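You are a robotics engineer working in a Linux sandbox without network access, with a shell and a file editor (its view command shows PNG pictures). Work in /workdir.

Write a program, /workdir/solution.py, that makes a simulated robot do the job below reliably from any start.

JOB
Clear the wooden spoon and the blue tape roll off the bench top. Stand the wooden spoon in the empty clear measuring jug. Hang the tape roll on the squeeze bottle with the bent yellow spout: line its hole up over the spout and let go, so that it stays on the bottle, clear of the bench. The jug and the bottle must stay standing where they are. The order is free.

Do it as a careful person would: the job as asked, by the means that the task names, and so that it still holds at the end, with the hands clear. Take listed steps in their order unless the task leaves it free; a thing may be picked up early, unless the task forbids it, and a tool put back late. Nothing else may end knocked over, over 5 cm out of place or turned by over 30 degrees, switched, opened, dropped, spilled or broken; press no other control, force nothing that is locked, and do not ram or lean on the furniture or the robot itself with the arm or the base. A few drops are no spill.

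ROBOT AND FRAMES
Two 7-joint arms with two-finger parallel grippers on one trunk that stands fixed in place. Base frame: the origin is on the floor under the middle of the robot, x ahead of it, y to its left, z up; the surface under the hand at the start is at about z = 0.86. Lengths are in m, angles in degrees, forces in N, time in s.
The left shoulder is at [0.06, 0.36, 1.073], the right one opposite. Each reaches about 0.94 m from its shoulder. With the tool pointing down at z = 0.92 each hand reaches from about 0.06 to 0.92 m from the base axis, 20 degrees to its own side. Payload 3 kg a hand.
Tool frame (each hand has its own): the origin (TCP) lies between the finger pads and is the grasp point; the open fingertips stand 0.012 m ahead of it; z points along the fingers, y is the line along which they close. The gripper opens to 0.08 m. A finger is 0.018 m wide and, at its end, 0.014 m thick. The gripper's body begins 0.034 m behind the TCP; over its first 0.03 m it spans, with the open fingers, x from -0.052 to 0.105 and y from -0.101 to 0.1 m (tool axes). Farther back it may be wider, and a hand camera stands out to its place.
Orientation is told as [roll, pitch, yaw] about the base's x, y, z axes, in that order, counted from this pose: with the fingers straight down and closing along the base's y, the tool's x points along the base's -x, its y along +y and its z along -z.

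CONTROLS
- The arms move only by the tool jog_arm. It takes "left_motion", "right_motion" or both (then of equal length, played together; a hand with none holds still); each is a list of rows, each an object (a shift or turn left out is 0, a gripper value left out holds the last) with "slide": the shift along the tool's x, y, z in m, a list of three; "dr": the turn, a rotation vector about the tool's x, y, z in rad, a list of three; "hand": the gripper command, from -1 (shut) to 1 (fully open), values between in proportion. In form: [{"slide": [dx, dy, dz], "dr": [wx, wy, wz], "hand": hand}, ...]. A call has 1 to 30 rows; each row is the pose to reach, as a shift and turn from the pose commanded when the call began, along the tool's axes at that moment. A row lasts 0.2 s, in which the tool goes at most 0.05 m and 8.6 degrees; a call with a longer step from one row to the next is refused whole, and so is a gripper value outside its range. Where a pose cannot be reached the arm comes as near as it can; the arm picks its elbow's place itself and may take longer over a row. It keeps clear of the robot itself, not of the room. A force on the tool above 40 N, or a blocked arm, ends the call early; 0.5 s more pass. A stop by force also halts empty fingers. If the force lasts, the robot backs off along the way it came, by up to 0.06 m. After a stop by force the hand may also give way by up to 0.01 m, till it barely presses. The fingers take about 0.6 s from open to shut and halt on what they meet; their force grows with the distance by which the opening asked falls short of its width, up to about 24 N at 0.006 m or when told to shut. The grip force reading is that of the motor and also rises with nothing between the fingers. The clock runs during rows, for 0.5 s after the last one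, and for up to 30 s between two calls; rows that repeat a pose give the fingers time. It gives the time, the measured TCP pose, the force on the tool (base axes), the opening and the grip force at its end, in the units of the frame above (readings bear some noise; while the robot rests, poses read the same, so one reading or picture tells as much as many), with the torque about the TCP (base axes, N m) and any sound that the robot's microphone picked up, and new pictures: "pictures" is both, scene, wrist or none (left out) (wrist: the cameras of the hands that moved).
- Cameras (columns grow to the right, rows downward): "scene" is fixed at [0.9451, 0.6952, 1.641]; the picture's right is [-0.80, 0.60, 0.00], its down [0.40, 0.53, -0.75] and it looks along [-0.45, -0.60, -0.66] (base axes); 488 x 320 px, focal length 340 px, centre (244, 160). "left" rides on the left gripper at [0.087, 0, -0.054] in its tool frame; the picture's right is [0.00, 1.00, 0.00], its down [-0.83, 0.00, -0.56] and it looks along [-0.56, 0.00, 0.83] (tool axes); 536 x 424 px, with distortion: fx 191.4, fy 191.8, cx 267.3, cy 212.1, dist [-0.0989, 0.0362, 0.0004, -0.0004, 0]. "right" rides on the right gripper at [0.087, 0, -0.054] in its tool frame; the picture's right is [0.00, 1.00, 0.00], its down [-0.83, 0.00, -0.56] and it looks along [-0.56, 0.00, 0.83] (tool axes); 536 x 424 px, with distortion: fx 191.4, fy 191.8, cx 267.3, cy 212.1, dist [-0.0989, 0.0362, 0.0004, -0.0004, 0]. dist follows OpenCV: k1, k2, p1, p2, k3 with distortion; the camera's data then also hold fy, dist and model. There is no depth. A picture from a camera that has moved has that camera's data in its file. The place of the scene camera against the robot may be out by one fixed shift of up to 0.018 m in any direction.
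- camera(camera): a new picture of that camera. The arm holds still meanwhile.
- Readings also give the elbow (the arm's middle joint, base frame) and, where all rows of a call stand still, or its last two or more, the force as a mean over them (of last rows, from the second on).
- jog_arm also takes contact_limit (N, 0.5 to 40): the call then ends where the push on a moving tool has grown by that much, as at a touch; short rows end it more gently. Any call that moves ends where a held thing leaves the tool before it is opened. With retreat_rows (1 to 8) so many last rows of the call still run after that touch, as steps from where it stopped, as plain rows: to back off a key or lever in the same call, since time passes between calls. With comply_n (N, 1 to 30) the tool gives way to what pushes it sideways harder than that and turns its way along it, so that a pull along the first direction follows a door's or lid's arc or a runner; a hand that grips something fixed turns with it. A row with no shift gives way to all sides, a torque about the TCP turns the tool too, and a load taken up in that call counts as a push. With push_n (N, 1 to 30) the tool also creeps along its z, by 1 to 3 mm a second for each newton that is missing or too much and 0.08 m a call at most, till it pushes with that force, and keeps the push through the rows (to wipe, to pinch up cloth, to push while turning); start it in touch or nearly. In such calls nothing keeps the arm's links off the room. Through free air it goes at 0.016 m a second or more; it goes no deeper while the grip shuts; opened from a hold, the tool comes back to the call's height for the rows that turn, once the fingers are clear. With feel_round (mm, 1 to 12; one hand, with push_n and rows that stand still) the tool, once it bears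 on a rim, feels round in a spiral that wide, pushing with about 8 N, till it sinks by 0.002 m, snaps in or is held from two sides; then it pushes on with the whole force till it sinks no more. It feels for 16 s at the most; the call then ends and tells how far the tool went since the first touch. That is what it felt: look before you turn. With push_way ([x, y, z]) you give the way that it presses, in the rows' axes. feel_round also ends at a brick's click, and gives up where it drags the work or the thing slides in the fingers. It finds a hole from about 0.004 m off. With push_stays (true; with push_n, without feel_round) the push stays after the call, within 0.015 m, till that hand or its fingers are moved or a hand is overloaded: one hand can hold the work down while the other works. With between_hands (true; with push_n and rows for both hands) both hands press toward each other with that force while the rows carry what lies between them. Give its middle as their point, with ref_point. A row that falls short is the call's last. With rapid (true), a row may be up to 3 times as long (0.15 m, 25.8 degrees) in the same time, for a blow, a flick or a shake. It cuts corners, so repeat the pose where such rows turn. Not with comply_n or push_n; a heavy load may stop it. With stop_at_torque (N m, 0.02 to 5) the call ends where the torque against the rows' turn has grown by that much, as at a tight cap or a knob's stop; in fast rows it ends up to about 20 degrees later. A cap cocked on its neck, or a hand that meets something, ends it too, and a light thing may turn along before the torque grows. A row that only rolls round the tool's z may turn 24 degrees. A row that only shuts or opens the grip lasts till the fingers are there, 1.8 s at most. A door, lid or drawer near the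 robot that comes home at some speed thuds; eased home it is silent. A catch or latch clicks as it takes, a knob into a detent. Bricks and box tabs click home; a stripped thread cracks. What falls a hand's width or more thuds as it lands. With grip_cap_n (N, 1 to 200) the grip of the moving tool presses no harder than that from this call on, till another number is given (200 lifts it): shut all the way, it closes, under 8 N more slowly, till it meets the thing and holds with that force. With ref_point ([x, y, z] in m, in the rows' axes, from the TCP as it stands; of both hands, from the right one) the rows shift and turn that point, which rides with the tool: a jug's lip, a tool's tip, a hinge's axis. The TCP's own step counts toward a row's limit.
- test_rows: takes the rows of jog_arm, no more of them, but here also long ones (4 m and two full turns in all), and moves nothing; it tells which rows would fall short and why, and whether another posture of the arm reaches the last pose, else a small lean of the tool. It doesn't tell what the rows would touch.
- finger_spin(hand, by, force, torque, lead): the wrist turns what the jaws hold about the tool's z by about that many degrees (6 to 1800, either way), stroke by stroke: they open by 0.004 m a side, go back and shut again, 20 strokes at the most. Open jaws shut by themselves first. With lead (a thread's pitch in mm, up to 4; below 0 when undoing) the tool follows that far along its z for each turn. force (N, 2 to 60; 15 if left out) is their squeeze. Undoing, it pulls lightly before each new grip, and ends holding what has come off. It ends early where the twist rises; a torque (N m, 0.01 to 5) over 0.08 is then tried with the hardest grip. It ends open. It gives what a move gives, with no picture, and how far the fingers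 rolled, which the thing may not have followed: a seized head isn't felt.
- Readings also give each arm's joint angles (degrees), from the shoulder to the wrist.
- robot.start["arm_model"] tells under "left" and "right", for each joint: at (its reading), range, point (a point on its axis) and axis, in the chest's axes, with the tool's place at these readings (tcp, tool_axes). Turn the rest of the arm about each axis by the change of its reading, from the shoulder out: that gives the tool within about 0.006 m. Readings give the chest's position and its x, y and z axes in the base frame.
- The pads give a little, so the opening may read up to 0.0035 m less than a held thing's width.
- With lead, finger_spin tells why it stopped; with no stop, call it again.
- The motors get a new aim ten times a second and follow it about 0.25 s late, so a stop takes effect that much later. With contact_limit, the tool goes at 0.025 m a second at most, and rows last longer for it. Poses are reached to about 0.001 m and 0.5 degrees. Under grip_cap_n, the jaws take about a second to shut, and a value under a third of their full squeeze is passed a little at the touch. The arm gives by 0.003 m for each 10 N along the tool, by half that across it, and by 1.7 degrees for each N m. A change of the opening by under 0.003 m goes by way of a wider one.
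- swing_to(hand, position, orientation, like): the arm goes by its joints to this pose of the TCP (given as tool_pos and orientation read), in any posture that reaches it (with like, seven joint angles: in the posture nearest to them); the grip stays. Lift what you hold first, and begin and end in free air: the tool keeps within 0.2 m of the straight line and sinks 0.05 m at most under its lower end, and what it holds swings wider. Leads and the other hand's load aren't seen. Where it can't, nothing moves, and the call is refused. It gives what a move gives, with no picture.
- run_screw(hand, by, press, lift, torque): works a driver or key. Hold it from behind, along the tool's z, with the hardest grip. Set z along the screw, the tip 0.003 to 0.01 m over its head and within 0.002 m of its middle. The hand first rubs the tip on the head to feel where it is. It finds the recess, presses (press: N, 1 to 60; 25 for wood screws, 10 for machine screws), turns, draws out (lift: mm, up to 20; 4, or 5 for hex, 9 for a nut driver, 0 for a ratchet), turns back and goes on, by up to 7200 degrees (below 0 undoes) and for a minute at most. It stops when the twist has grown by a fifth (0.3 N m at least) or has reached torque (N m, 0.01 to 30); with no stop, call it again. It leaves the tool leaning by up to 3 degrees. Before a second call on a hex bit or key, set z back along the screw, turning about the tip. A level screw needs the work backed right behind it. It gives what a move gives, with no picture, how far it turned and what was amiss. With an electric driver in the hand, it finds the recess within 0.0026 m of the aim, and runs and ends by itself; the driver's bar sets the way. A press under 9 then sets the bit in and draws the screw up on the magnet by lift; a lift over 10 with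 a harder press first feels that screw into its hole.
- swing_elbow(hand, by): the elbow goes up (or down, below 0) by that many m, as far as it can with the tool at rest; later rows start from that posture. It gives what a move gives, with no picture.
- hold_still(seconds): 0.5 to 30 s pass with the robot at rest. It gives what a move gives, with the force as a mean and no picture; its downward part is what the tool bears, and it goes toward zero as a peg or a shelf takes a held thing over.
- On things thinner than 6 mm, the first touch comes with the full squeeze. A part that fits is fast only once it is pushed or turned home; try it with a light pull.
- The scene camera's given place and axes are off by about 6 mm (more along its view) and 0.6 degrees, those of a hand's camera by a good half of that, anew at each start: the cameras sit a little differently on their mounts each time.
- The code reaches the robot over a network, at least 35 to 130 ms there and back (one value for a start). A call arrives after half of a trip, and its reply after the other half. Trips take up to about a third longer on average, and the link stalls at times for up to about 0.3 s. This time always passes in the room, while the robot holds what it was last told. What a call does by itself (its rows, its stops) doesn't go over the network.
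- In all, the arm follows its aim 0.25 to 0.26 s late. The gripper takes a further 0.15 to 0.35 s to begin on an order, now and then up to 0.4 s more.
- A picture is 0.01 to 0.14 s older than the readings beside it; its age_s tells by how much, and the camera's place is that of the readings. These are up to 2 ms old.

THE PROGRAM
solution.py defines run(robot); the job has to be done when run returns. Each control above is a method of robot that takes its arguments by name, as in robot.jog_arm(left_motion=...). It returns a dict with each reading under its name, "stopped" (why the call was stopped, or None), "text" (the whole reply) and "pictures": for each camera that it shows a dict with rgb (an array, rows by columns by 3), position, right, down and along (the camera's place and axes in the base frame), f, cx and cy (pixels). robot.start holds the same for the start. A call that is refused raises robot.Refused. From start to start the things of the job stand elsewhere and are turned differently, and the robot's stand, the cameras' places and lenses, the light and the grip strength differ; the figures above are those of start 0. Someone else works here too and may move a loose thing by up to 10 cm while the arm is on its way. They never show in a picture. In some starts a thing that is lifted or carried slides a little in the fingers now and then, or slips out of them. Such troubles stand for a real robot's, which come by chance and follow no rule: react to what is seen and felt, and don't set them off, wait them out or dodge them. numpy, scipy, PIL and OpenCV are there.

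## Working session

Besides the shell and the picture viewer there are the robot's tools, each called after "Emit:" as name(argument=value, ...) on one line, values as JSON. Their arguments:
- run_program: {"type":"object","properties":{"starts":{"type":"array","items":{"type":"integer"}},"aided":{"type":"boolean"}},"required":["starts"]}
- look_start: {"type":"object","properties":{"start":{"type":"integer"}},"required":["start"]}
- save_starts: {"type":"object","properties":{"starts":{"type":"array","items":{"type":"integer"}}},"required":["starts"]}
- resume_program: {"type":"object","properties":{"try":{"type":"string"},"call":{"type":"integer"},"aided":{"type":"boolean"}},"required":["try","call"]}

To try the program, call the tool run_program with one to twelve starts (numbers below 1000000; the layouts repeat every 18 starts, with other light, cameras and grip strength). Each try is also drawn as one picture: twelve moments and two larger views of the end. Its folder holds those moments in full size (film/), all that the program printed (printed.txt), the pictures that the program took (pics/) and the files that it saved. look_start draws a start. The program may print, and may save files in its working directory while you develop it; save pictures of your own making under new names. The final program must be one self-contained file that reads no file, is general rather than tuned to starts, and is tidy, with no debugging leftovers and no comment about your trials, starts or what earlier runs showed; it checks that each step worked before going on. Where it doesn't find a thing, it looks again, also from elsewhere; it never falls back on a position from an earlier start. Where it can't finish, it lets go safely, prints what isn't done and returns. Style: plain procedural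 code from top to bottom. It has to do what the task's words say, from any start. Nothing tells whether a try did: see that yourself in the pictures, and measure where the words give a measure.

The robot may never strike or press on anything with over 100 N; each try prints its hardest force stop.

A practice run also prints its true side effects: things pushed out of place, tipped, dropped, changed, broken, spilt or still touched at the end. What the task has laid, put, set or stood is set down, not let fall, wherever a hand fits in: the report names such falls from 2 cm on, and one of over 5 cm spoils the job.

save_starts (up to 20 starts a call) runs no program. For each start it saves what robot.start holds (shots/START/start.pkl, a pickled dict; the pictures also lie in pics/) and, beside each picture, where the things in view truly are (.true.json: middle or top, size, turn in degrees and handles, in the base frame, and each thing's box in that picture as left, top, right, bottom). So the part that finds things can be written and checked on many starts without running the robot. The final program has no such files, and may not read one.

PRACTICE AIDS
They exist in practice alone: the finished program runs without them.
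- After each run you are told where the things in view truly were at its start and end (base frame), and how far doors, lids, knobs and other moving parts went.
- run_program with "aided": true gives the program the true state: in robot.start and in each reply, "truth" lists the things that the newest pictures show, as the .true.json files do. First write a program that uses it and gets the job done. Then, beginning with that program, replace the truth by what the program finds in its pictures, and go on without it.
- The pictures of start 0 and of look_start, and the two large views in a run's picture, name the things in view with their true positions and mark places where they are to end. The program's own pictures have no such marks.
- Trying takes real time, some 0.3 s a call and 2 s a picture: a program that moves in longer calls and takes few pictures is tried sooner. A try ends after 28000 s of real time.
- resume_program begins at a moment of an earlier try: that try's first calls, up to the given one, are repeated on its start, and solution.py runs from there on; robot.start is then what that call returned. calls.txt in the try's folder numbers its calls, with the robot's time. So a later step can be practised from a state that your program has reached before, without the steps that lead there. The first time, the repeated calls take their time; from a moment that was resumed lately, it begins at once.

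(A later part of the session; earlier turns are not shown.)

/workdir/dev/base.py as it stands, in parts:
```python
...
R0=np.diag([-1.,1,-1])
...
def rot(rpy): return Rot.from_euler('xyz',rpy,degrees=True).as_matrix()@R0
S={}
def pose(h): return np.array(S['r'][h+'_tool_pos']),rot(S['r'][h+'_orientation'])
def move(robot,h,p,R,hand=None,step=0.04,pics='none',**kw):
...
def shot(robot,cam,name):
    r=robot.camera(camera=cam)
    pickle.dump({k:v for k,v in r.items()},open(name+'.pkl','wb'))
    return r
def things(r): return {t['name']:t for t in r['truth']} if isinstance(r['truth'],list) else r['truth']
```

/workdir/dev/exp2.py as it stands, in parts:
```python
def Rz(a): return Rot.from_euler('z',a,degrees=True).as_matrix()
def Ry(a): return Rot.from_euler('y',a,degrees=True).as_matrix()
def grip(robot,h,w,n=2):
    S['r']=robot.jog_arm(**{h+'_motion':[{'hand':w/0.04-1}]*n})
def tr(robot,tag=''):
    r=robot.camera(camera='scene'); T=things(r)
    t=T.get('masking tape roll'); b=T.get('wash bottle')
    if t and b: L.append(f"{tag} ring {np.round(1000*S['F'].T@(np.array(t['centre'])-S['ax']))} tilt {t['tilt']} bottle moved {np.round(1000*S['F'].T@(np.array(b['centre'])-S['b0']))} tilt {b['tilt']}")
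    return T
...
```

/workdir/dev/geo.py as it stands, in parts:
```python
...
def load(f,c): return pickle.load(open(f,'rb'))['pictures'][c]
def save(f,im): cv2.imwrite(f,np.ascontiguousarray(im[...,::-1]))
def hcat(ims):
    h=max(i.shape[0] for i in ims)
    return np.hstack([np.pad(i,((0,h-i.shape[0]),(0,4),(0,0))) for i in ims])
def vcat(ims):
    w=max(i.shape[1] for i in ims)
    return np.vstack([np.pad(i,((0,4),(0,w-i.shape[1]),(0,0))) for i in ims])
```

Emit:
run_program(starts=[0,4,12,17], aided=true)

```text
start 0: the program ran to its end; ended at 29 s after 24 calls; force stops 0; side effects: none; picture: runs/006_start0/film.png
truly, at the start (base frame, m): wooden spoon middle [0.586, -0.191, 0.868], turned 11.0 degrees; cloudy jug top [0.621, -0.419, 0.864], turned -107.0 degrees; masking tape roll middle [0.638, 0.416, 0.869], turned -83.0 degrees; wash bottle middle [0.575, 0.171, 0.965], turned 80.0 degrees; cloudy measuring jug middle [0.625, -0.406, 0.915], turned -107.0 degrees; upright clamp handle middle [0.907, 0.069, 1.062], slid to 0.0 (shut 0.0, open -0.043)
truly, at the end (base frame, m): wooden spoon middle [0.586, -0.191, 0.868], turned 11.0 degrees; cloudy jug top [0.621, -0.419, 0.864], turned -107.0 degrees; masking tape roll middle [0.574, 0.169, 1.004], turned 172.0 degrees; wash bottle middle [0.575, 0.171, 0.965], turned 80.0 degrees; cloudy measuring jug middle [0.625, -0.406, 0.915], turned -107.0 degrees; upright clamp handle middle [0.907, 0.069, 1.062], slid to 0.0 (shut 0.0, open -0.043)
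truly, parts that move: upright clamp handle slides from 0 (shut) to -43 (open) mm: 0 at the start, 0 to 0 on the way, 0 at the end; upright clamp screw turns from 0 (shut) to 3700 (open) degrees: 7.3 at the start, 7.3 to 7.3 on the way, 7.3 at the end; upright clamp pad slides from -58 (shut) to 42 (open) mm: 0.1 at the start, 0.1 to 0.1 on the way, 0.1 at the end
left t 2.2 err [0.0014 0.0011 0.0003] 0.3 None [1.7, 5.7, -2.4, 133.5, 1.2, 21.0, -1.9] [0.0, -0.4, 1.0] 0.0496
left t 4.1 err [-0.0007 -0.0007  0.0004] 0.2 None [0.6, 18.2, -0.8, 135.0, 3.7, 6.7, -3.8] [-0.5, -0.2, -0.2] 0.0496
left t 8.4 err [-0.001   0.0003 -0.0011] 0.3 None [2.1, -9.2, -2.7, 115.4, 0.1, 53.6, -0.8] [0.0, 0.3, -1.4] 0.023
left t 10.4 err [-0.     -0.0014  0.0001] 0.1 None [15.3, -12.4, 0.5, 120.0, 13.4, 56.4, -40.0] [1.0, 0.3, -1.3] 0.023
left t 12.4 err [-0.0009  0.0005 -0.0009] 0.2 None [21.3, -9.5, 3.5, 115.0, 0.6, 74.6, -75.5] [-0.3, 1.0, -0.2] 0.023
left t 13.8 err [ 0.0005 -0.0011  0.0009] 0.5 None [24.9, 1.1, 12.2, 113.8, -27.4, 81.0, -54.6] [0.4, -0.7, -0.3] 0.023
left t 15.1 err [-0.0004  0.0004 -0.0005] 0.3 None [26.2, 5.0, 13.1, 114.3, -33.6, 83.2, -49.6] [1.1, 0.4, -1.2] 0.023
left t 16.1 err [0.0001 0.0006 0.0002] 0.4 None [26.1, 5.7, 12.7, 115.7, -37.2, 83.8, -48.8] [-0.4, 0.1, -1.6] 0.023
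left t 17.5 err [0.0002 0.0014 0.0005] 0.3 None [25.1, 4.5, 11.9, 117.4, -37.9, 82.9, -49.4] [-1.0, 0.1, -0.9] 0.0229
left t 18.8 err [-0.0001 -0.0013  0.0002] 0.3 None [21.7, -0.9, 9.5, 122.4, -27.5, 71.3, -56.9] [-0.2, 0.6, -1.1] 0.0229
left t 19.8 err [ 0.0009 -0.     -0.0006] 0.3 None [19.8, -3.5, 6.9, 125.7, -16.5, 63.5, -64.9] [0.5, 0.5, -1.7] 0.0229
left t 20.8 err [-0.0005  0.0005  0.0002] 0.4 None [19.1, -4.7, 5.2, 128.2, -8.5, 58.8, -71.6] [0.5, 0.0, -1.1] 0.0229
left t 24.3 err [-0.0005 -0.0007  0.0008] 0.0 None [19.6, -7.4, 5.8, 122.2, -7.5, 67.7, -72.1] [-0.4, -0.9, 0.0] 0.0322
left t 25.5 err [-0.0012  0.0002 -0.0001] 0.1 None [19.2, -9.8, 5.4, 111.6, -6.9, 80.2, -74.7] [0.5, 0.0, 0.0] 0.08
 ring [-236.   21.  338.] tilt 0 bottle moved [0. 0. 0.] tilt 0
off [0.000929   0.04773132 0.00790938] {'name': 'masking tape roll', 'centre': [0.639, 0.415, 1.198], 'size': [0.12, 0.117, 0.019], 'yaw': -84.0, 'tilt': 0, 'foot_top_z': [1.188, 1.207]} 0.023
a ring [ 47.   1. 192.] tilt 62 bottle moved [0. 0. 0.] tilt 0
b ring [ 28.   0. 193.] tilt 62 bottle moved [0. 0. 0.] tilt 0
c ring [ 19.   1. 181.] tilt 36 bottle moved [0. 0. 0.] tilt 0
(28, 22, 174) ring [ 21.  -1. 174.] tilt 28 bottle moved [0. 0. 0.] tilt 0
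open ring [ 17.  -1. 144.] tilt 46 bottle moved [0. 0. 0.] tilt 0
end ring [ 17.  -1. 144.] tilt 46 bottle moved [0. 0. 0.] tilt 0

start 4: the program ran to its end; ended at 44 s after 26 calls; force stops 2, the hardest at 51 N; side effects: none; picture: runs/006_start4/film.png
truly, at the start (base frame, m): wooden spoon middle [0.717, -0.019, 0.868], turned -48.0 degrees; cloudy jug top [0.68, -0.431, 0.864], turned -31.0 degrees; masking tape roll middle [0.621, 0.449, 0.869], turned -155.0 degrees; wash bottle middle [0.57, 0.29, 0.965], turned 62.0 degrees; cloudy measuring jug middle [0.669, -0.424, 0.915], turned -31.0 degrees
truly, at the end (base frame, m): wooden spoon middle [0.717, -0.019, 0.868], turned -48.0 degrees; cloudy jug top [0.68, -0.431, 0.864], turned -31.0 degrees; masking tape roll middle [0.621, 0.449, 0.869], turned -155.0 degrees; wash bottle middle [0.571, 0.29, 0.965], turned 62.0 degrees; cloudy measuring jug middle [0.669, -0.424, 0.915], turned -31.0 degrees
t hand): the force on the tool passed its limit at 51 N (the readings are from after the stop); the commanded pose is now the measured one [0.5, -5.0, -3.3, 136.5, 13.3, 31.6, -13.2] [-0.2, -0.3, -0.5] 0.0499
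left t 6.5 err [0.0011 0.0009 0.0006] 0.3 None [-2.2, -11.3, -2.3, 117.3, 1.5, 54.3, -5.0] [0.4, 0.7, -0.3] 0.0
left t 8.8 err [-0.001   0.0002 -0.0018] 0.3 None [9.6, -14.6, -7.7, 121.1, 16.7, 63.0, -63.5] [0.2, -0.4, 0.1] 0.0
left t 11.3 err [ 0.0001 -0.0006  0.0003] 0.2 None [22.0, 1.6, 2.6, 50.9, -0.2, 127.3, -93.3] [-0.4, 0.2, 0.1] 0.0
left t 13.1 err [-0.      0.001  -0.0001] 0.2 None [32.7, -10.2, 22.1, 96.0, -23.9, 106.1, -68.0] [-1.2, 0.6, -0.1] 0.0
left t 15.3 err [-0.0024 -0.0019  0.0003] 0.3 None [34.6, -7.3, 26.2, 103.3, -28.9, 103.6, -59.9] [0.4, -0.3, 0.3] 0.0
left t 16.7 err [0.0002 0.0017 0.0001] 0.2 None [34.6, -6.9, 26.7, 108.1, -31.9, 101.5, -57.5] [-0.3, -0.7, 0.1] 0.0
left t 18.2 err [ 0.0009 -0.0012  0.0001] 0.5 None [33.9, -8.4, 25.6, 110.0, -32.5, 99.9, -58.6] [0.2, 0.1, 0.0] 0.0
left t 22.5 err [-0.0009 -0.0004 -0.0002] 0.5 None [30.8, -16.3, 16.7, 107.3, -22.0, 97.4, -73.0] [0.3, -0.4, -1.1] 0.0
left t 25.9 err [ 0.0016 -0.0002  0.0006] 0.1 None [28.4, -18.3, 8.5, 102.5, -13.4, 97.7, -83.2] [0.4, -0.6, -0.1] 0.0
left t 31.0 err [-0.0014  0.0009 -0.0003] 0.2 None [24.3, -15.9, -4.4, 93.1, -1.2, 102.6, -98.0] [0.8, -0.1, 0.8] 0.0
left t 34.9 err [ 0.0003 -0.     -0.0005] 0.3 None [20.1, -7.6, -14.4, 80.9, 9.9, 110.8, -109.2] [-0.3, 0.7, 0.4] 0.0
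left t 38.8 err [ 0.0009  0.0003 -0.001 ] 0.1 None [17.7, 2.6, -16.9, 58.6, 13.8, 123.7, -110.3] [-0.7, 1.2, -0.3] 0.032
left t 40.2 err [ 0.0042  0.0081 -0.0573] 0.3 None [7.8, 21.0, -16.6, 22.3, 26.0, 141.8, -106.2] [0.5, -0.3, 0.4] 0.08
 ring [-149.  -30.    9.] tilt 0 bottle moved [-0.  1.  0.] tilt 0
off [0.11557365 0.04921421 0.31809664] {'name': 'masking tape roll', 'centre': [0.621, 0.449, 0.869], 'size': [0.12, 0.117, 0.019], 'yaw': -155.0, 'tilt': 0, 'foot_top_z': [0.86, 0.879]} 0.0
a ring [-149.  -30.    9.] tilt 0 bottle moved [-0.  1.  0.] tilt 0
b ring [-149.  -30.    9.] tilt 0 bottle moved [-0.  1.  0.] tilt 0
c ring [-149.  -30.    9.] tilt 0 bottle moved [-0.  1.  0.] tilt 0
(20, 6, 180) ring [-149.  -30.    9.] tilt 0 bottle moved [-0.  1.  0.] tilt 0
(8, 0, 182) ring [-149.  -30.    9.] tilt 0 bottle moved [-0.  1.  0.] tilt 0
open ring [-149.  -30.    9.] tilt 0 bottle moved [-0.  1.  0.] tilt 0
end ring [-149.  -30.    9.] tilt 0 bottle moved [-0.  1.  0.] tilt 0

start 12: the program ran to its end; ended at 34 s after 24 calls; force stops 1, the hardest at 40 N; side effects: none; picture: runs/006_start12/film.png
truly, at the start (base frame, m): wooden spoon middle [0.648, -0.013, 0.868], turned -51.0 degrees; cloudy jug top [0.518, -0.356, 0.864], turned 155.0 degrees; masking tape roll middle [0.697, 0.393, 0.869], turned 9.0 degrees; wash bottle middle [0.557, 0.195, 0.965], turned 54.0 degrees; cloudy measuring jug middle [0.53, -0.362, 0.915], turned 155.0 degrees
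truly, at the end (base frame, m): wooden spoon middle [0.648, -0.013, 0.868], turned -51.0 degrees; cloudy jug top [0.518, -0.356, 0.864], turned 155.0 degrees; masking tape roll middle [0.741, 0.374, 0.869], turned 10.0 degrees; wash bottle middle [0.557, 0.195, 0.965], turned 54.0 degrees; cloudy measuring jug middle [0.53, -0.362, 0.915], turned 155.0 degrees
truly, parts that move: upright clamp screw turns from 0 (shut) to 3700 (open) degrees: 7.3 at the start, 7.3 to 7.3 on the way, 7.3 at the end; upright clamp handle slides from 0 (shut) to -43 (open) mm: 0 at the start, 0 to 0 on the way, 0 at the end; upright clamp pad slides from -58 (shut) to 42 (open) mm: 0.1 at the start, 0.1 to 0.1 on the way, 0.1 at the end
left t 2.4 err [ 0.0026 -0.0017 -0.0018] 0.4 None [0.8, 14.7, 0.8, 121.1, -1.6, 24.5, 2.6] [-0.1, -0.1, -0.9] 0.05
left t 4.0 err [-0.0003  0.0001  0.0158] 1.5 None [2.9, 23.5, -1.7, 123.3, -3.9, 12.2, 5.2] [-2.7, -1.6, 23.4] 0.0498
left t 7.6 err [ 0.0015 -0.0003 -0.0019] 0.3 None [0.8, 1.7, 0.8, 103.0, -0.8, 55.0, 2.1] [-0.3, 0.2, -0.8] 0.0003
left t 9.9 err [-0.0026  0.0035  0.0001] 0.3 None [10.1, -14.1, 1.6, 120.6, 18.0, 62.2, -58.3] [0.5, -0.4, -0.3] 0.0003
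left t 12.6 err [ 0.0013  0.0027 -0.0125] 3.5 None [24.1, 16.7, 10.0, 28.2, -2.9, 134.6, -91.1] [-0.6, -0.9, -1.4] 0.0003
left t 14.5 err [0.0241 0.0351 0.0329] 8.0 None [33.6, -5.3, 20.6, 80.7, -20.4, 109.9, -77.3] [-0.1, -0.2, 0.7] 0.0003
left t 15.3 err [0.0427 0.0594 0.0952] 16.0 None [33.6, -5.0, 20.6, 80.5, -20.4, 110.1, -77.2] [-0.7, -0.1, 0.3] 0.0003
left t 16.2 err [0.0417 0.0578 0.1242] 20.0 None [33.6, -5.0, 20.6, 80.5, -20.4, 110.1, -77.2] [0.4, 0.1, -0.8] 0.0003
left t 17.2 err [0.0311 0.0434 0.1242] 20.0 None [33.6, -5.0, 20.6, 80.5, -20.4, 110.1, -77.2] [-0.9, 0.6, 0.5] 0.0003
left t 18.1 err [-0.0072 -0.0094  0.0667] 6.1 None [33.6, -5.0, 20.6, 80.5, -20.4, 110.1, -77.2] [0.0, 0.0, -0.2] 0.0003
left t 22.1 err [ 0.0015 -0.0006  0.0005] 0.3 None [29.5, -11.3, 13.1, 92.2, -13.9, 100.2, -86.1] [0.0, 0.3, -0.1] 0.0003
left t 25.1 err [-0.0009 -0.0002 -0.0006] 0.3 None [26.6, -11.1, 7.1, 89.6, -6.8, 101.0, -94.0] [0.2, -0.2, -0.7] 0.0003
left t 28.8 err [-0.0007 -0.0011  0.0006] 0.0 None [27.2, -4.8, 8.5, 72.6, -7.9, 111.9, -93.6] [-0.3, -0.6, -1.3] 0.0319
left t 30.4 err [-0.0016 -0.0019 -0.0225] 0.2 None [32.3, 18.1, 8.5, 25.6, -15.0, 136.1, -96.8] [-0.5, 0.0, 0.5] 0.0798
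 ring [-238.   44.    9.] tilt 0 bottle moved [0. 0. 0.] tilt 0
off [0.07669525 0.02964979 0.33003981] {'name': 'masking tape roll', 'centre': [0.741, 0.374, 0.869], 'size': [0.12, 0.117, 0.019], 'yaw': 10.0, 'tilt': 0, 'foot_top_z': [0.86, 0.879]} 0.0003
a ring [-238.   44.    9.] tilt 0 bottle moved [0. 0. 0.] tilt 0
b ring [-238.   44.    9.] tilt 0 bottle moved [0. 0. 0.] tilt 0
c ring [-238.   44.    9.] tilt 0 bottle moved [0. 0. 0.] tilt 0
(28, 12, 176) ring [-238.   44.    9.] tilt 0 bottle moved [0. 0. 0.] tilt 0
open ring [-238.   44.    9.] tilt 0 bottle moved [0. 0. 0.] tilt 0
end ring [-238.   44.    9.] tilt 0 bottle moved [0. 0. 0.] tilt 0

start 17: the program ran to its end; ended at 34 s after 24 calls; force stops 0; side effects: none; picture: runs/006_start17/film.png
truly, at the start (base frame, m): wooden spoon middle [0.6, -0.018, 0.868], turned 153.0 degrees; cloudy jug top [0.536, -0.191, 0.864], turned 0.0 degrees; masking tape roll middle [0.684, 0.416, 0.869], turned 122.0 degrees; wash bottle middle [0.57, 0.251, 0.965], turned 58.0 degrees; cloudy measuring jug middle [0.523, -0.191, 0.915], turned 0.0 degrees
truly, at the end (base frame, m): wooden spoon middle [0.6, -0.018, 0.868], turned 153.0 degrees; cloudy jug top [0.536, -0.191, 0.864], turned 0.0 degrees; masking tape roll middle [0.684, 0.416, 0.869], turned 122.0 degrees; wash bottle middle [0.571, 0.251, 0.965], turned 58.0 degrees; cloudy measuring jug middle [0.523, -0.191, 0.915], turned 0.0 degrees
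truly, parts that move: upright clamp screw turns from 0 (shut) to 3700 (open) degrees: 7.3 at the start, 7.3 to 7.3 on the way, 7.3 at the end; upright clamp handle slides from 0 (shut) to -43 (open) mm: 0 at the start, 0 to 0 on the way, 0 at the end; upright clamp pad slides from -58 (shut) to 42 (open) mm: 0.1 at the start, 0.1 to 0.1 on the way, 0.1 at the end
left t 2.7 err [-0.0007  0.     -0.0007] 0.1 None [-0.5, 12.1, -0.1, 124.8, 0.5, 23.0, -1.1] [-0.1, -0.3, 0.1] 0.05
left t 4.3 err [ 0.0018 -0.0002  0.0257] 0.2 stopped in row 5 (left hand): the arm was blocked (forearm on something outside); the commanded pose is now the measured one [-0.6, 20.8, 0.0, 125.3, 0.6, 13.7, -1.2] [0.6, 0.5, 0.1] 0.05
left t 8.8 err [ 0.0006  0.0014 -0.0011] 0.3 None [-0.6, -0.7, -0.3, 105.6, 0.5, 55.1, -0.9] [-0.9, 0.3, -1.1] 0.0
left t 11.1 err [-0.0007  0.0007  0.0004] 0.4 None [7.5, -13.7, -1.9, 120.1, 18.1, 62.9, -62.3] [0.7, -0.2, -0.1] 0.0
left t 13.7 err [ 0.0006 -0.0004 -0.0003] 0.1 None [20.7, 3.6, 8.6, 48.8, -0.7, 127.8, -93.3] [0.9, 0.0, 0.0] 0.0
left t 15.3 err [0.0189 0.0288 0.0387] 6.5 None [29.3, -10.9, 22.1, 90.3, -18.9, 107.0, -75.8] [-0.6, -1.0, -0.2] 0.0
left t 16.1 err [0.0328 0.051  0.1049] 14.6 None [29.3, -10.9, 22.0, 90.3, -18.8, 106.9, -75.8] [0.4, 0.9, -0.2] 0.0
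left t 16.9 err [0.0305 0.0474 0.1352] 18.6 None [29.3, -10.9, 22.0, 90.3, -18.8, 106.9, -75.8] [-0.2, -0.4, -0.3] 0.0
left t 17.8 err [0.021  0.0321 0.1352] 18.6 None [29.3, -10.9, 22.0, 90.3, -18.8, 106.9, -75.8] [-0.1, -0.2, 0.4] 0.0
left t 18.7 err [-0.0087 -0.0157  0.0699] 4.6 None [29.2, -11.2, 21.9, 90.9, -18.7, 106.5, -75.9] [-0.4, -0.5, 0.0] 0.0
left t 22.4 err [-0.0005 -0.0006 -0.0001] 0.3 None [26.4, -17.6, 13.2, 101.9, -12.1, 97.1, -84.1] [0.0, 0.2, -0.1] 0.0
left t 24.9 err [-0.0002  0.0009  0.0002] 0.1 None [24.7, -16.5, 7.4, 97.7, -5.8, 98.5, -91.0] [0.8, -0.8, 0.6] 0.0
left t 28.6 err [ 0.0007  0.0001 -0.0007] 0.0 None [24.9, -11.4, 8.6, 83.0, -6.5, 108.2, -90.7] [1.1, 0.6, -0.5] 0.0322
left t 30.4 err [ 0.     -0.0005 -0.0001] 0.2 None [26.4, 7.0, 10.9, 42.8, -12.0, 130.5, -92.6] [0.2, 0.2, 0.6] 0.0802
 ring [-185.    9.    9.] tilt 0 bottle moved [-1.  1.  0.] tilt 0
off [0.11508181 0.04870678 0.31646731] {'name': 'masking tape roll', 'centre': [0.684, 0.416, 0.869], 'size': [0.12, 0.117, 0.019], 'yaw': 122.0, 'tilt': 0, 'foot_top_z': [0.86, 0.879]} 0.0
a ring [-185.    9.    9.] tilt 0 bottle moved [-1.  1.  0.] tilt 0
b ring [-185.    9.    9.] tilt 0 bottle moved [-1.  1.  0.] tilt 0
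c ring [-185.    9.    9.] tilt 0 bottle moved [-1.  1.  0.] tilt 0
(28, 22, 176, 5) ring [-185.    9.    9.] tilt 0 bottle moved [-1.  1.  0.] tilt 0
open ring [-185.    9.    9.] tilt 0 bottle moved [-1.  1.  0.] tilt 0
end ring [-185.    9.    9.] tilt 0 bottle moved [-1.  1.  0.] tilt 0
```

```bash
cd /workdir; head -2 runs/006_start4/printed.txt | cut -c1-400; head -3 runs/006_start12/printed.txt | cut -c1-300; ls runs/006_start4/film runs/006_start17/film; cat > dev/t1.py <<'E'
from geo import *
import glob
ims=[]
for s in (4,12,17):
    f=sorted(glob.glob(f'runs/006_start{s}/film/*'))
    ims.append(cv2.imread(f[1])[...,::-1])
save('dev/a.png',hcat(ims))
E
python3 dev/t1.py
```

```text
left t 2.2 err [-0.0252 -0.0202  0.059 ] 3.7 stopped in row 8 (left hand): the force on the tool passed its limit at 45 N (the readings are from after the stop); the commanded pose is now the measured one [-0.1, -6.5, -2.4, 137.1, 5.5, 32.4, -6.9] [0.7, 0.3, -0.4] 0.0499
left t 3.3 err [-0.0193 -0.0215  0.1535] 6.8 stopped in row 3 (left hand): the force on the tool passed its limit at 51 N (the readings are from after the stop); the commanded pose is now the measured one [0.5, -5.0, -3.3, 136.5, 13.3, 31.6, -13.2] [-0.2, -0.3, -0.5] 0.0499
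left t 2.4 err [ 0.0026 -0.0017 -0.0018] 0.4 None [0.8, 14.7, 0.8, 121.1, -1.6, 24.5, 2.6] [-0.1, -0.1, -0.9] 0.05
left t 4.0 err [-0.0003  0.0001  0.0158] 1.5 None [2.9, 23.5, -1.7, 123.3, -3.9, 12.2, 5.2] [-2.7, -1.6, 23.4] 0.0498
left t 7.6 err [ 0.0015 -0.0003 -0.0019] 0.3 None [0.8, 1.7, 0.8, 103.0, -0.8, 55.0, 2.1] [-0.3, 0.2, -0.8] 0.0003
runs/006_start17/film:
00_0s.png
01_7s.png
02_9s.png
03_15s.png
04_17s.png
05_18s.png
06_23s.png
07_25s.png
08_27s.png
09_34s.png
10_34s.png
11_34s.png

runs/006_start4/film:
00_0s.png
01_7s.png
02_7s.png
03_17s.png
04_18s.png
05_26s.png
06_26s.png
07_31s.png
08_35s.png
09_44s.png
10_44s.png
11_44s.png
```

View /workdir/dev/a.png

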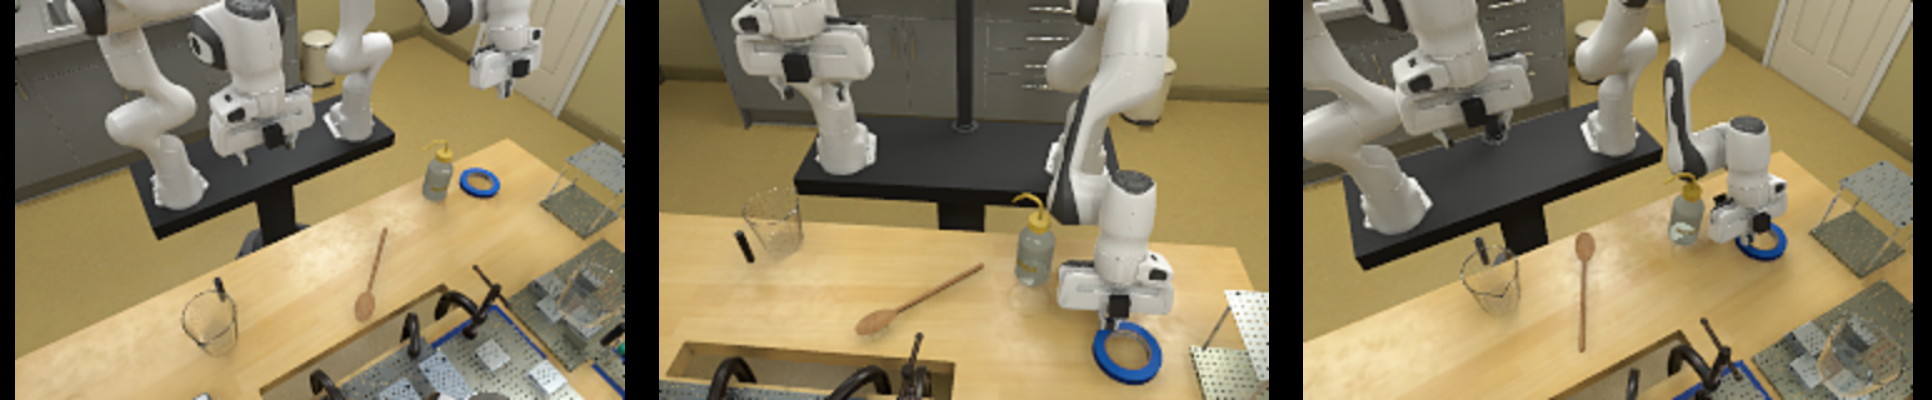

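```bash
cd /workdir; cat runs/006_start0/calls.txt | sed -n 12,20p; sed -i 's/^    print(h,.t.,S/    if 0: print(h,"t",S/' dev/base.py; cat > dev/exp3.py <<'E'
def run(robot):
    S['r']=robot.start; h='left'
    a=260; F=Rz(a); b0=np.array([0.575,0.171,0.965]); ax=b0-0.0150*F[:,0]; ax[2]=0.86
    S.update(F=F,ax=ax,b0=b0)
    off=np.array([0.000929,0.04773132,0.00790938]); Rh=Rz(-100)@rot([0,-20,0])
    def go(tilt,x,z,y=0,**k):
        R=F@Ry(tilt)@F.T@Rh
        return move(robot,h,ax+F@[x/1000,y/1000,z/1000]-R@off,R,**k)
    for w in PATH:
        go(*w,step=0.005); tr(robot,str(w))
    grip(robot,h,0.032,3); tr(robot,'open')
    p0,Ra=pose(h)
    move(robot,h,p0-Ra[:,2]*0.06,Ra,step=0.01)
    robot.hold_still(seconds=5); tr(robot,'end')
    print('\n'.join(L))
E
mk(){ (cat dev/base.py; echo "PATH=$1"; sed '/^def run/,$d' dev/exp2.py; cat dev/exp3.py) > solution.py; }; mk "[(20,6,180),(8,0,184)]"; declare -f mk > dev/mk.sh
```

```text
12 17.5 s jog_arm
13 17.6 s camera
14 18.8 s jog_arm
15 19.8 s jog_arm
16 19.8 s camera
17 20.8 s jog_arm
18 20.9 s camera
19 22.5 s jog_arm
20 22.5 s camera
```

Emit:
resume_program(try="runs/006_start0", call=15, aided=true)

```text
start 0: the program ran to its end; ended at 32 s after 9 calls; force stops 0; side effects: tape roll was dropped, not set down; picture: runs/007_start0/film.png
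truly, at the start (base frame, m): wooden spoon middle [0.586, -0.191, 0.868], turned 11.0 degrees; cloudy jug top [0.621, -0.419, 0.864], turned -107.0 degrees; masking tape roll middle [0.638, 0.416, 0.869], turned -83.0 degrees; wash bottle middle [0.575, 0.171, 0.965], turned 80.0 degrees; cloudy measuring jug middle [0.625, -0.406, 0.915], turned -107.0 degrees; upright clamp handle middle [0.907, 0.069, 1.062], slid to 0.0 (shut 0.0, open -0.043)
truly, at the end (base frame, m): wooden spoon middle [0.586, -0.191, 0.868], turned 11.0 degrees; cloudy jug top [0.621, -0.419, 0.864], turned -107.0 degrees; masking tape roll middle [0.576, 0.178, 0.969], turned 178.0 degrees; wash bottle middle [0.573, 0.16, 0.965], turned 81.0 degrees; upright clamp handle middle [0.907, 0.069, 1.062], slid to 0.0 (shut 0.0, open -0.043); cloudy measuring jug middle [0.625, -0.406, 0.915], turned -107.0 degrees; upright clamp screw middle [0.918, 0.068, 0.986], turned to 7.3 degrees (shut 0.0, open 3700.0); upright clamp middle [0.879, 0.067, 0.872], turned -89.0 degrees
truly, parts that move: upright clamp handle slides from 0 (shut) to -43 (open) mm: 0 at the start, 0 to 0 on the way, 0 at the end; upright clamp screw turns from 0 (shut) to 3700 (open) degrees: 7.3 at the start, 7.3 to 7.3 on the way, 7.3 at the end; upright clamp pad slides from -58 (shut) to 42 (open) mm: 0.1 at the start, 0.1 to 0.1 on the way, 0.1 at the end
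(20, 6, 180) ring [  5.   0. 180.] tilt 20 bottle moved [0. 0. 0.] tilt 0
(8, 0, 184) ring [  1.  -0. 183.] tilt 8 bottle moved [10. -0.  0.] tilt 0
open ring [  8.  -0. 109.] tilt 18 bottle moved [11. -0.  0.] tilt 0
end ring [  8.  -0. 109.] tilt 18 bottle moved [11. -0.  0.] tilt 0
```

```bash
cd /workdir; . dev/mk.sh; mk "[(28,22,176),(24,19,171,5)]"
```

```text
(no output)
```

Emit:
resume_program(try="runs/006_start0", call=15, aided=true)

```text
start 0: the program ran to its end; ended at 31 s after 9 calls; force stops 0; side effects: none; picture: runs/008_start0/film.png
truly, at the start (base frame, m): wooden spoon middle [0.586, -0.191, 0.868], turned 11.0 degrees; cloudy jug top [0.621, -0.419, 0.864], turned -107.0 degrees; masking tape roll middle [0.638, 0.416, 0.869], turned -83.0 degrees; wash bottle middle [0.575, 0.171, 0.965], turned 80.0 degrees; cloudy measuring jug middle [0.625, -0.406, 0.915], turned -107.0 degrees; upright clamp handle middle [0.907, 0.069, 1.062], slid to 0.0 (shut 0.0, open -0.043)
truly, at the end (base frame, m): wooden spoon middle [0.586, -0.191, 0.868], turned 11.0 degrees; cloudy jug top [0.621, -0.419, 0.864], turned -107.0 degrees; masking tape roll middle [0.577, 0.17, 1.004], turned 178.0 degrees; wash bottle middle [0.575, 0.17, 0.965], turned 80.0 degrees; upright clamp handle middle [0.907, 0.069, 1.062], slid to 0.0 (shut 0.0, open -0.043); cloudy measuring jug middle [0.625, -0.406, 0.915], turned -107.0 degrees; upright clamp screw middle [0.918, 0.068, 0.986], turned to 7.3 degrees (shut 0.0, open 3700.0); upright clamp middle [0.879, 0.067, 0.872], turned -89.0 degrees
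truly, parts that move: upright clamp handle slides from 0 (shut) to -43 (open) mm: 0 at the start, 0 to 0 on the way, 0 at the end; upright clamp screw turns from 0 (shut) to 3700 (open) degrees: 7.3 at the start, 7.3 to 7.3 on the way, 7.3 at the end; upright clamp pad slides from -58 (shut) to 42 (open) mm: 0.1 at the start, 0.1 to 0.1 on the way, 0.1 at the end
(28, 22, 176) ring [ 21.   0. 176.] tilt 28 bottle moved [0. 0. 0.] tilt 0
(24, 19, 171, 5) ring [ 19.   6. 170.] tilt 24 bottle moved [0. 0. 0.] tilt 0
open ring [ 15.   3. 144.] tilt 44 bottle moved [1. 1. 0.] tilt 0
end ring [ 16.   2. 144.] tilt 44 bottle moved [1. 0. 0.] tilt 0
```

```bash
cd /workdir; . dev/mk.sh; mk "[(28,26,176),(24,31,167,-4)]"
```

```text
(no output)
```

Emit:
resume_program(try="runs/006_start0", call=15, aided=true)

```text
start 0: the program ran to its end; ended at 31 s after 9 calls; force stops 0; side effects: none; picture: runs/009_start0/film.png
truly, at the start (base frame, m): wooden spoon middle [0.586, -0.191, 0.868], turned 11.0 degrees; cloudy jug top [0.621, -0.419, 0.864], turned -107.0 degrees; masking tape roll middle [0.638, 0.416, 0.869], turned -83.0 degrees; wash bottle middle [0.575, 0.171, 0.965], turned 80.0 degrees; cloudy measuring jug middle [0.625, -0.406, 0.915], turned -107.0 degrees; upright clamp handle middle [0.907, 0.069, 1.062], slid to 0.0 (shut 0.0, open -0.043)
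truly, at the end (base frame, m): wooden spoon middle [0.586, -0.191, 0.868], turned 11.0 degrees; cloudy jug top [0.621, -0.419, 0.864], turned -107.0 degrees; masking tape roll middle [0.574, 0.169, 1.004], turned 176.0 degrees; wash bottle middle [0.575, 0.171, 0.965], turned 80.0 degrees; upright clamp handle middle [0.907, 0.069, 1.062], slid to 0.0 (shut 0.0, open -0.043); cloudy measuring jug middle [0.625, -0.406, 0.915], turned -107.0 degrees; upright clamp screw middle [0.918, 0.068, 0.986], turned to 7.3 degrees (shut 0.0, open 3700.0); upright clamp middle [0.879, 0.067, 0.872], turned -89.0 degrees
truly, parts that move: upright clamp handle slides from 0 (shut) to -43 (open) mm: 0 at the start, 0 to 0 on the way, 0 at the end; upright clamp screw turns from 0 (shut) to 3700 (open) degrees: 7.3 at the start, 7.3 to 7.3 on the way, 7.3 at the end; upright clamp pad slides from -58 (shut) to 42 (open) mm: 0.1 at the start, 0.1 to 0.1 on the way, 0.1 at the end
(28, 26, 176) ring [ 25.  -0. 176.] tilt 28 bottle moved [0. 0. 0.] tilt 0
(24, 31, 167, -4) ring [ 31.  -3. 166.] tilt 24 bottle moved [2. 0. 0.] tilt 1
open ring [ 17.  -1. 144.] tilt 46 bottle moved [0. 0. 0.] tilt 0
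end ring [ 17.  -1. 144.] tilt 46 bottle moved [0. 0. 0.] tilt 0
```

```bash
cd /workdir; cat > dev/exp4.py <<'E'
def Rz(a): return Rot.from_euler('z',a,degrees=True).as_matrix()
def Ry(a): return Rot.from_euler('y',a,degrees=True).as_matrix()
def grip(robot,h,w,n=2):
    S['r']=robot.jog_arm(**{h+'_motion':[{'hand':w/0.04-1}]*n})
L=[]
def tr(robot,tag=''):
    r=robot.camera(camera='scene'); T=things(r)
    t=T.get('wooden spoon'); b=T.get('cloudy measuring jug'); p,R=pose('right')
    if t: L.append(f"{tag} spoon {np.round(1000*(np.array(t['centre'])-S['ax']))} inhand {np.round(1000*R.T@(t['centre']-p))} tilt {t['tilt']} z {t['foot_top_z']} jug {b and np.round(1000*(np.array(b['centre'])-S['b0']))} w {S['r']['right_gripper_width']} {S['r']['right_wrist_force']} {S['r']['stopped']} {S['r']['right_joint angles']}")
    return T
def run(robot):
    S['r']=robot.start; h='right'
    T=things(robot.start)
    j=T['cloudy measuring jug']; ax=np.array(j['centre'])+0.0135*Rz(j['yaw'])[:,0]; ax[2]=0.86
    S.update(ax=ax,b0=np.array(j['centre']))
    move(robot,'left',[0.45,0.45,1.3],rot([0,0,0]))
    for k in range(2):
        s=T['wooden spoon']; yaw=s['yaw']
        R=rot([0,0,yaw]); p=np.array(s['centre'])-0.07*Rz(yaw)[:,0]; p[2]=0.8745
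        move(robot,h,p+[0,0,0.25-0.15*k],R,hand=0)
        T=tr(robot,'above')
    move(robot,h,p,R,step=0.02); grip(robot,h,0); tr(robot,'grip'); shot(robot,h,'A')
    move(robot,h,p+[0,0,0.3],R); tr(robot,'lift')
    tip=np.array([-0.22,0,0.006])
    def go(az,lean,x,z,**k):
        # butt leans towards az
        R=Rz(az+180)@Ry(90-lean)@R0
        return move(robot,h,ax+Rz(az)@[x,0,z]-R@tip,R,**k)
    az=-90 if yaw>0 else 90
    az=AZ
    move(robot,h,ax+[0,0,0.35],rot([0,0,(az+180+yaw)/2]))
    go(az,60,-0.02,0.2)
    go(az,30,-0.02,0.14); tr(robot,'over'); shot(robot,h,'B')
    go(az,30,-0.02,0.03,step=0.02); tr(robot,'in')
    go(az,30,-0.02,-0.004,step=0.005,contact_limit=2.5); tr(robot,'down'); shot(robot,h,'C')
    grip(robot,h,0.04,3); tr(robot,'open')
    p0,Ra=pose(h)
    move(robot,h,p0-Ra[:,2]*0.08,Ra,step=0.02); robot.hold_still(seconds=5); tr(robot,'end'); shot(robot,h,'D')
    print('\n'.join(L))
E
(cat dev/base.py; echo AZ=-50; cat dev/exp4.py) > solution.py
```

```text
(no output)
```

Emit:
run_program(starts=[0,3], aided=true)

```text
start 0: the program ran to its end; ended at 30 s after 27 calls; force stops 2, the hardest at 40 N; side effects: none; picture: runs/010_start0/film.png
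truly, at the start (base frame, m): wooden spoon middle [0.586, -0.191, 0.868], turned 11.0 degrees; cloudy jug top [0.621, -0.419, 0.864], turned -107.0 degrees; masking tape roll middle [0.638, 0.416, 0.869], turned -83.0 degrees; wash bottle middle [0.575, 0.171, 0.965], turned 80.0 degrees; cloudy measuring jug middle [0.625, -0.406, 0.915], turned -107.0 degrees; upright clamp handle middle [0.907, 0.069, 1.062], slid to 0.0 (shut 0.0, open -0.043)
truly, at the end (base frame, m): wooden spoon middle [0.616, -0.148, 0.868], turned 14.0 degrees; cloudy jug top [0.621, -0.419, 0.864], turned -107.0 degrees; masking tape roll middle [0.638, 0.416, 0.869], turned -83.0 degrees; wash bottle middle [0.575, 0.171, 0.965], turned 80.0 degrees; cloudy measuring jug middle [0.625, -0.406, 0.915], turned -107.0 degrees; upper belt switch middle [0.797, -0.529, 0.92], turned to 0.0 degrees (shut -50.0, open 50.0); lower belt switch middle [0.797, -0.59, 0.92], turned to 0.0 degrees (shut -50.0, open 50.0); belt speed switch middle [0.797, -0.651, 0.92], turned to -45.0 degrees (shut -45.0, open 45.0); right clamp middle [0.868, -0.273, 0.816], turned 98.0 degrees; sponge middle [0.99, -0.55, 0.876]
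truly, parts that move: upright clamp handle slides from 0 (shut) to -43 (open) mm: 0 at the start, 0 to 0 on the way, 0 at the end; upper belt switch turns from -50 (shut) to 50 (open) degrees: 0 at the start, 0 to 0 on the way, 0 at the end; middle clamp screw turns from 0 (shut) to 3700 (open) degrees: 7.3 at the start, 7.3 to 7.3 on the way, 7.3 at the end; lower belt switch turns from -50 (shut) to 50 (open) degrees: 0 at the start, 0 to 0 on the way, 0 at the end; belt speed switch turns from -45 (shut) to 45 (open) degrees: -45 at the start, -45 to -45 on the way, -45 at the end
above spoon [-35. 228.   8.] inhand [-70.   0. 259.] tilt 0 z [0.86, 0.876] jug [0. 0. 0.] w 0.0402 [-0.7, -0.7, 0.7] None [11.3, -13.2, 7.1, 124.8, 1.7, 68.4, 6.7]
above spoon [-35. 228.   8.] inhand [-72.  -1. 105.] tilt 0 z [0.86, 0.876] jug [0. 0. 0.] w 0.0402 [-0.1, -1.0, 0.9] None [11.2, -3.4, 7.7, 138.3, 0.6, 45.1, 7.2]
grip spoon [ -5. 271.   8.] inhand [-106.   34.   16.] tilt 14 z [0.854, 0.882] jug [0. 0. 0.] w 0.034 [0.3, 0.0, 1.0] stopped in row 1 (right hand): the force on the tool passed its limit at 40 N (the readings are from after the stop); the commanded pose is now the measured one [11.0, 7.9, 7.6, 140.6, -1.4, 31.5, 8.4]
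lift spoon [ -5. 271.   8.] inhand [-110.   37.  306.] tilt 13 z [0.855, 0.881] jug [0. 0. 0.] w 0.0348 [0.0, 0.4, -0.8] None [10.5, -14.7, 7.4, 119.4, 1.9, 75.2, 6.3]
over spoon [ -5. 271.   8.] inhand [-431. -164.  -98.] tilt 13 z [0.855, 0.881] jug [0. 0. 0.] w 0.0348 [0.1, 0.4, -0.1] None [4.7, -4.6, -10.0, 120.1, -74.8, 40.2, -83.9]
in spoon [ -5. 271.   8.] inhand [-333. -173. -148.] tilt 13 z [0.855, 0.881] jug [0. 0. 0.] w 0.0348 [-0.5, 0.7, 0.3] None [3.6, 2.5, -10.3, 124.9, -88.3, 36.3, -66.8]
down spoon [ -5. 271.   8.] inhand [-305. -171. -164.] tilt 13 z [0.855, 0.881] jug [0. 0. 0.] w 0.0348 [0.3, 0.1, 0.5] None [3.4, 5.7, -10.5, 125.2, -92.7, 35.4, -60.5]
open spoon [ -5. 271.   8.] inhand [-305. -171. -164.] tilt 13 z [0.855, 0.881] jug [0. 0. 0.] w 0.0397 [-0.4, -0.7, -0.3] None [3.4, 5.7, -10.5, 125.2, -92.7, 35.4, -60.6]
end spoon [ -5. 271.   8.] inhand [-306. -171.  -85.] tilt 13 z [0.855, 0.881] jug [0. 0. 0.] w 0.0397 [0.2, 0.4, -0.1] None [6.9, -5.6, -6.8, 133.3, -85.9, 42.0, -65.3]

start 3: the program ran to its end; ended at 30 s after 27 calls; force stops 0; side effects: none; picture: runs/010_start3/film.png
truly, at the start (base frame, m): wooden spoon middle [0.636, -0.007, 0.868], turned -17.0 degrees; cloudy jug top [0.617, -0.42, 0.864], turned 50.0 degrees; masking tape roll middle [0.693, 0.394, 0.869], turned -100.0 degrees; wash bottle middle [0.65, 0.164, 0.965], turned -67.0 degrees; cloudy measuring jug middle [0.608, -0.43, 0.915], turned 50.0 degrees; upright clamp handle middle [0.907, 0.069, 1.062], slid to 0.0 (shut 0.0, open -0.043)
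truly, at the end (base frame, m): wooden spoon middle [0.652, -0.461, 0.983], turned 130.0 degrees; cloudy jug top [0.617, -0.42, 0.864], turned 50.0 degrees; masking tape roll middle [0.693, 0.394, 0.869], turned -100.0 degrees; wash bottle middle [0.65, 0.164, 0.965], turned -67.0 degrees; cloudy measuring jug middle [0.608, -0.43, 0.915], turned 50.0 degrees; upper belt switch middle [0.797, -0.529, 0.92], turned to 0.0 degrees (shut -50.0, open 50.0); lower belt switch middle [0.797, -0.59, 0.92], turned to 0.0 degrees (shut -50.0, open 50.0); belt speed switch middle [0.797, -0.651, 0.92], turned to -45.0 degrees (shut -45.0, open 45.0); right clamp middle [0.868, -0.273, 0.816], turned 98.0 degrees; sponge middle [0.99, -0.55, 0.876]
truly, parts that move: upright clamp handle slides from 0 (shut) to -43 (open) mm: 0 at the start, 0 to 0 on the way, 0 at the end; upright clamp screw turns from 0 (shut) to 3700 (open) degrees: 7.3 at the start, 7.3 to 7.3 on the way, 7.3 at the end; upright clamp pad slides from -58 (shut) to 42 (open) mm: 0.1 at the start, 0.1 to 0.1 on the way, 0.1 at the end; middle clamp screw turns from 0 (shut) to 3700 (open) degrees: 7.3 at the start, 7.3 to 7.3 on the way, 7.3 at the end; upper belt switch turns from -50 (shut) to 50 (open) degrees: 0 at the start, 0 to 0 on the way, 0 at the end; lower belt switch turns from -50 (shut) to 50 (open) degrees: 0 at the start, 0 to 0 on the way, 0 at the end; belt speed switch turns from -45 (shut) to 45 (open) degrees: -45 at the start, -45 to -45 on the way, -45 at the end
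above spoon [ 19. 413.   8.] inhand [-70.  -1. 256.] tilt 0 z [0.86, 0.876] jug None w 0.0401 [-0.1, 0.1, -0.1] None [23.8, 13.5, 14.1, 93.5, -3.4, 73.3, 55.4]
above spoon [ 19. 413.   8.] inhand [-71.  -0. 109.] tilt 0 z [0.86, 0.876] jug None w 0.0401 [0.0, -0.3, 0.2] None [24.3, 20.1, 13.2, 106.4, -5.6, 54.1, 56.9]
grip spoon [ 19. 412.   8.] inhand [-69.   0.   5.] tilt 2 z [0.859, 0.876] jug [0. 0. 0.] w 0.0114 [0.6, 0.8, 0.4] None [25.4, 29.5, 11.3, 108.8, -8.2, 42.6, 58.7]
lift spoon [ 18. 416. 305.] inhand [-68.  -0.  10.] tilt 6 z [1.146, 1.184] jug None w 0.0114 [0.4, 0.2, -1.3] None [24.6, 13.6, 13.6, 85.7, -3.1, 81.0, 55.3]
over spoon [ 41. -47. 266.] inhand [-68.  -0.  13.] tilt 67 z [0.985, 1.267] jug [0. 0. 0.] w 0.011 [-0.3, -0.3, -1.4] None [0.3, -5.3, -6.1, 121.1, -74.2, 39.2, -85.2]
in spoon [ 40. -48. 158.] inhand [-68.  -1.  14.] tilt 67 z [0.877, 1.159] jug [0. 0. 0.] w 0.011 [-0.6, -0.5, -0.7] None [-0.6, 1.9, -6.4, 125.6, -88.8, 35.8, -66.3]
down spoon [ 37. -43. 139.] inhand [-68.  -1.   8.] tilt 62 z [0.862, 1.136] jug [1. 0. 0.] w 0.0114 [0.4, -0.2, 0.1] stopped in row 7 (right hand): the force on the tool changed by as much as was asked; the commanded pose now lies on the row's line, as far along as the tool got [-0.6, 3.9, -6.4, 125.8, -91.3, 35.6, -62.7]
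open spoon [ 35. -41. 123.] inhand [-84.  -0.  14.] tilt 53 z [0.858, 1.108] jug [0. 0. 0.] w 0.0402 [0.0, 0.6, -0.3] None [-0.6, 3.9, -6.4, 125.8, -91.2, 35.6, -62.8]
end spoon [ 35. -41. 123.] inhand [-84.  -1.  94.] tilt 53 z [0.858, 1.108] jug [0. 0. 0.] w 0.0402 [0.4, 0.1, 0.1] None [2.8, -7.4, -2.9, 133.8, -83.8, 41.7, -67.6]
```

```bash
cd /workdir; cat > dev/t1.py <<'E'
from geo import *
d='runs/010_start3/'
ims=[load(d+k+'.pkl','right')['rgb'] for k in 'ABCD']
save('dev/a.png',vcat([hcat(ims[:2]),hcat(ims[2:])]))
E
python3 dev/t1.py
```

```text
(no output)
```

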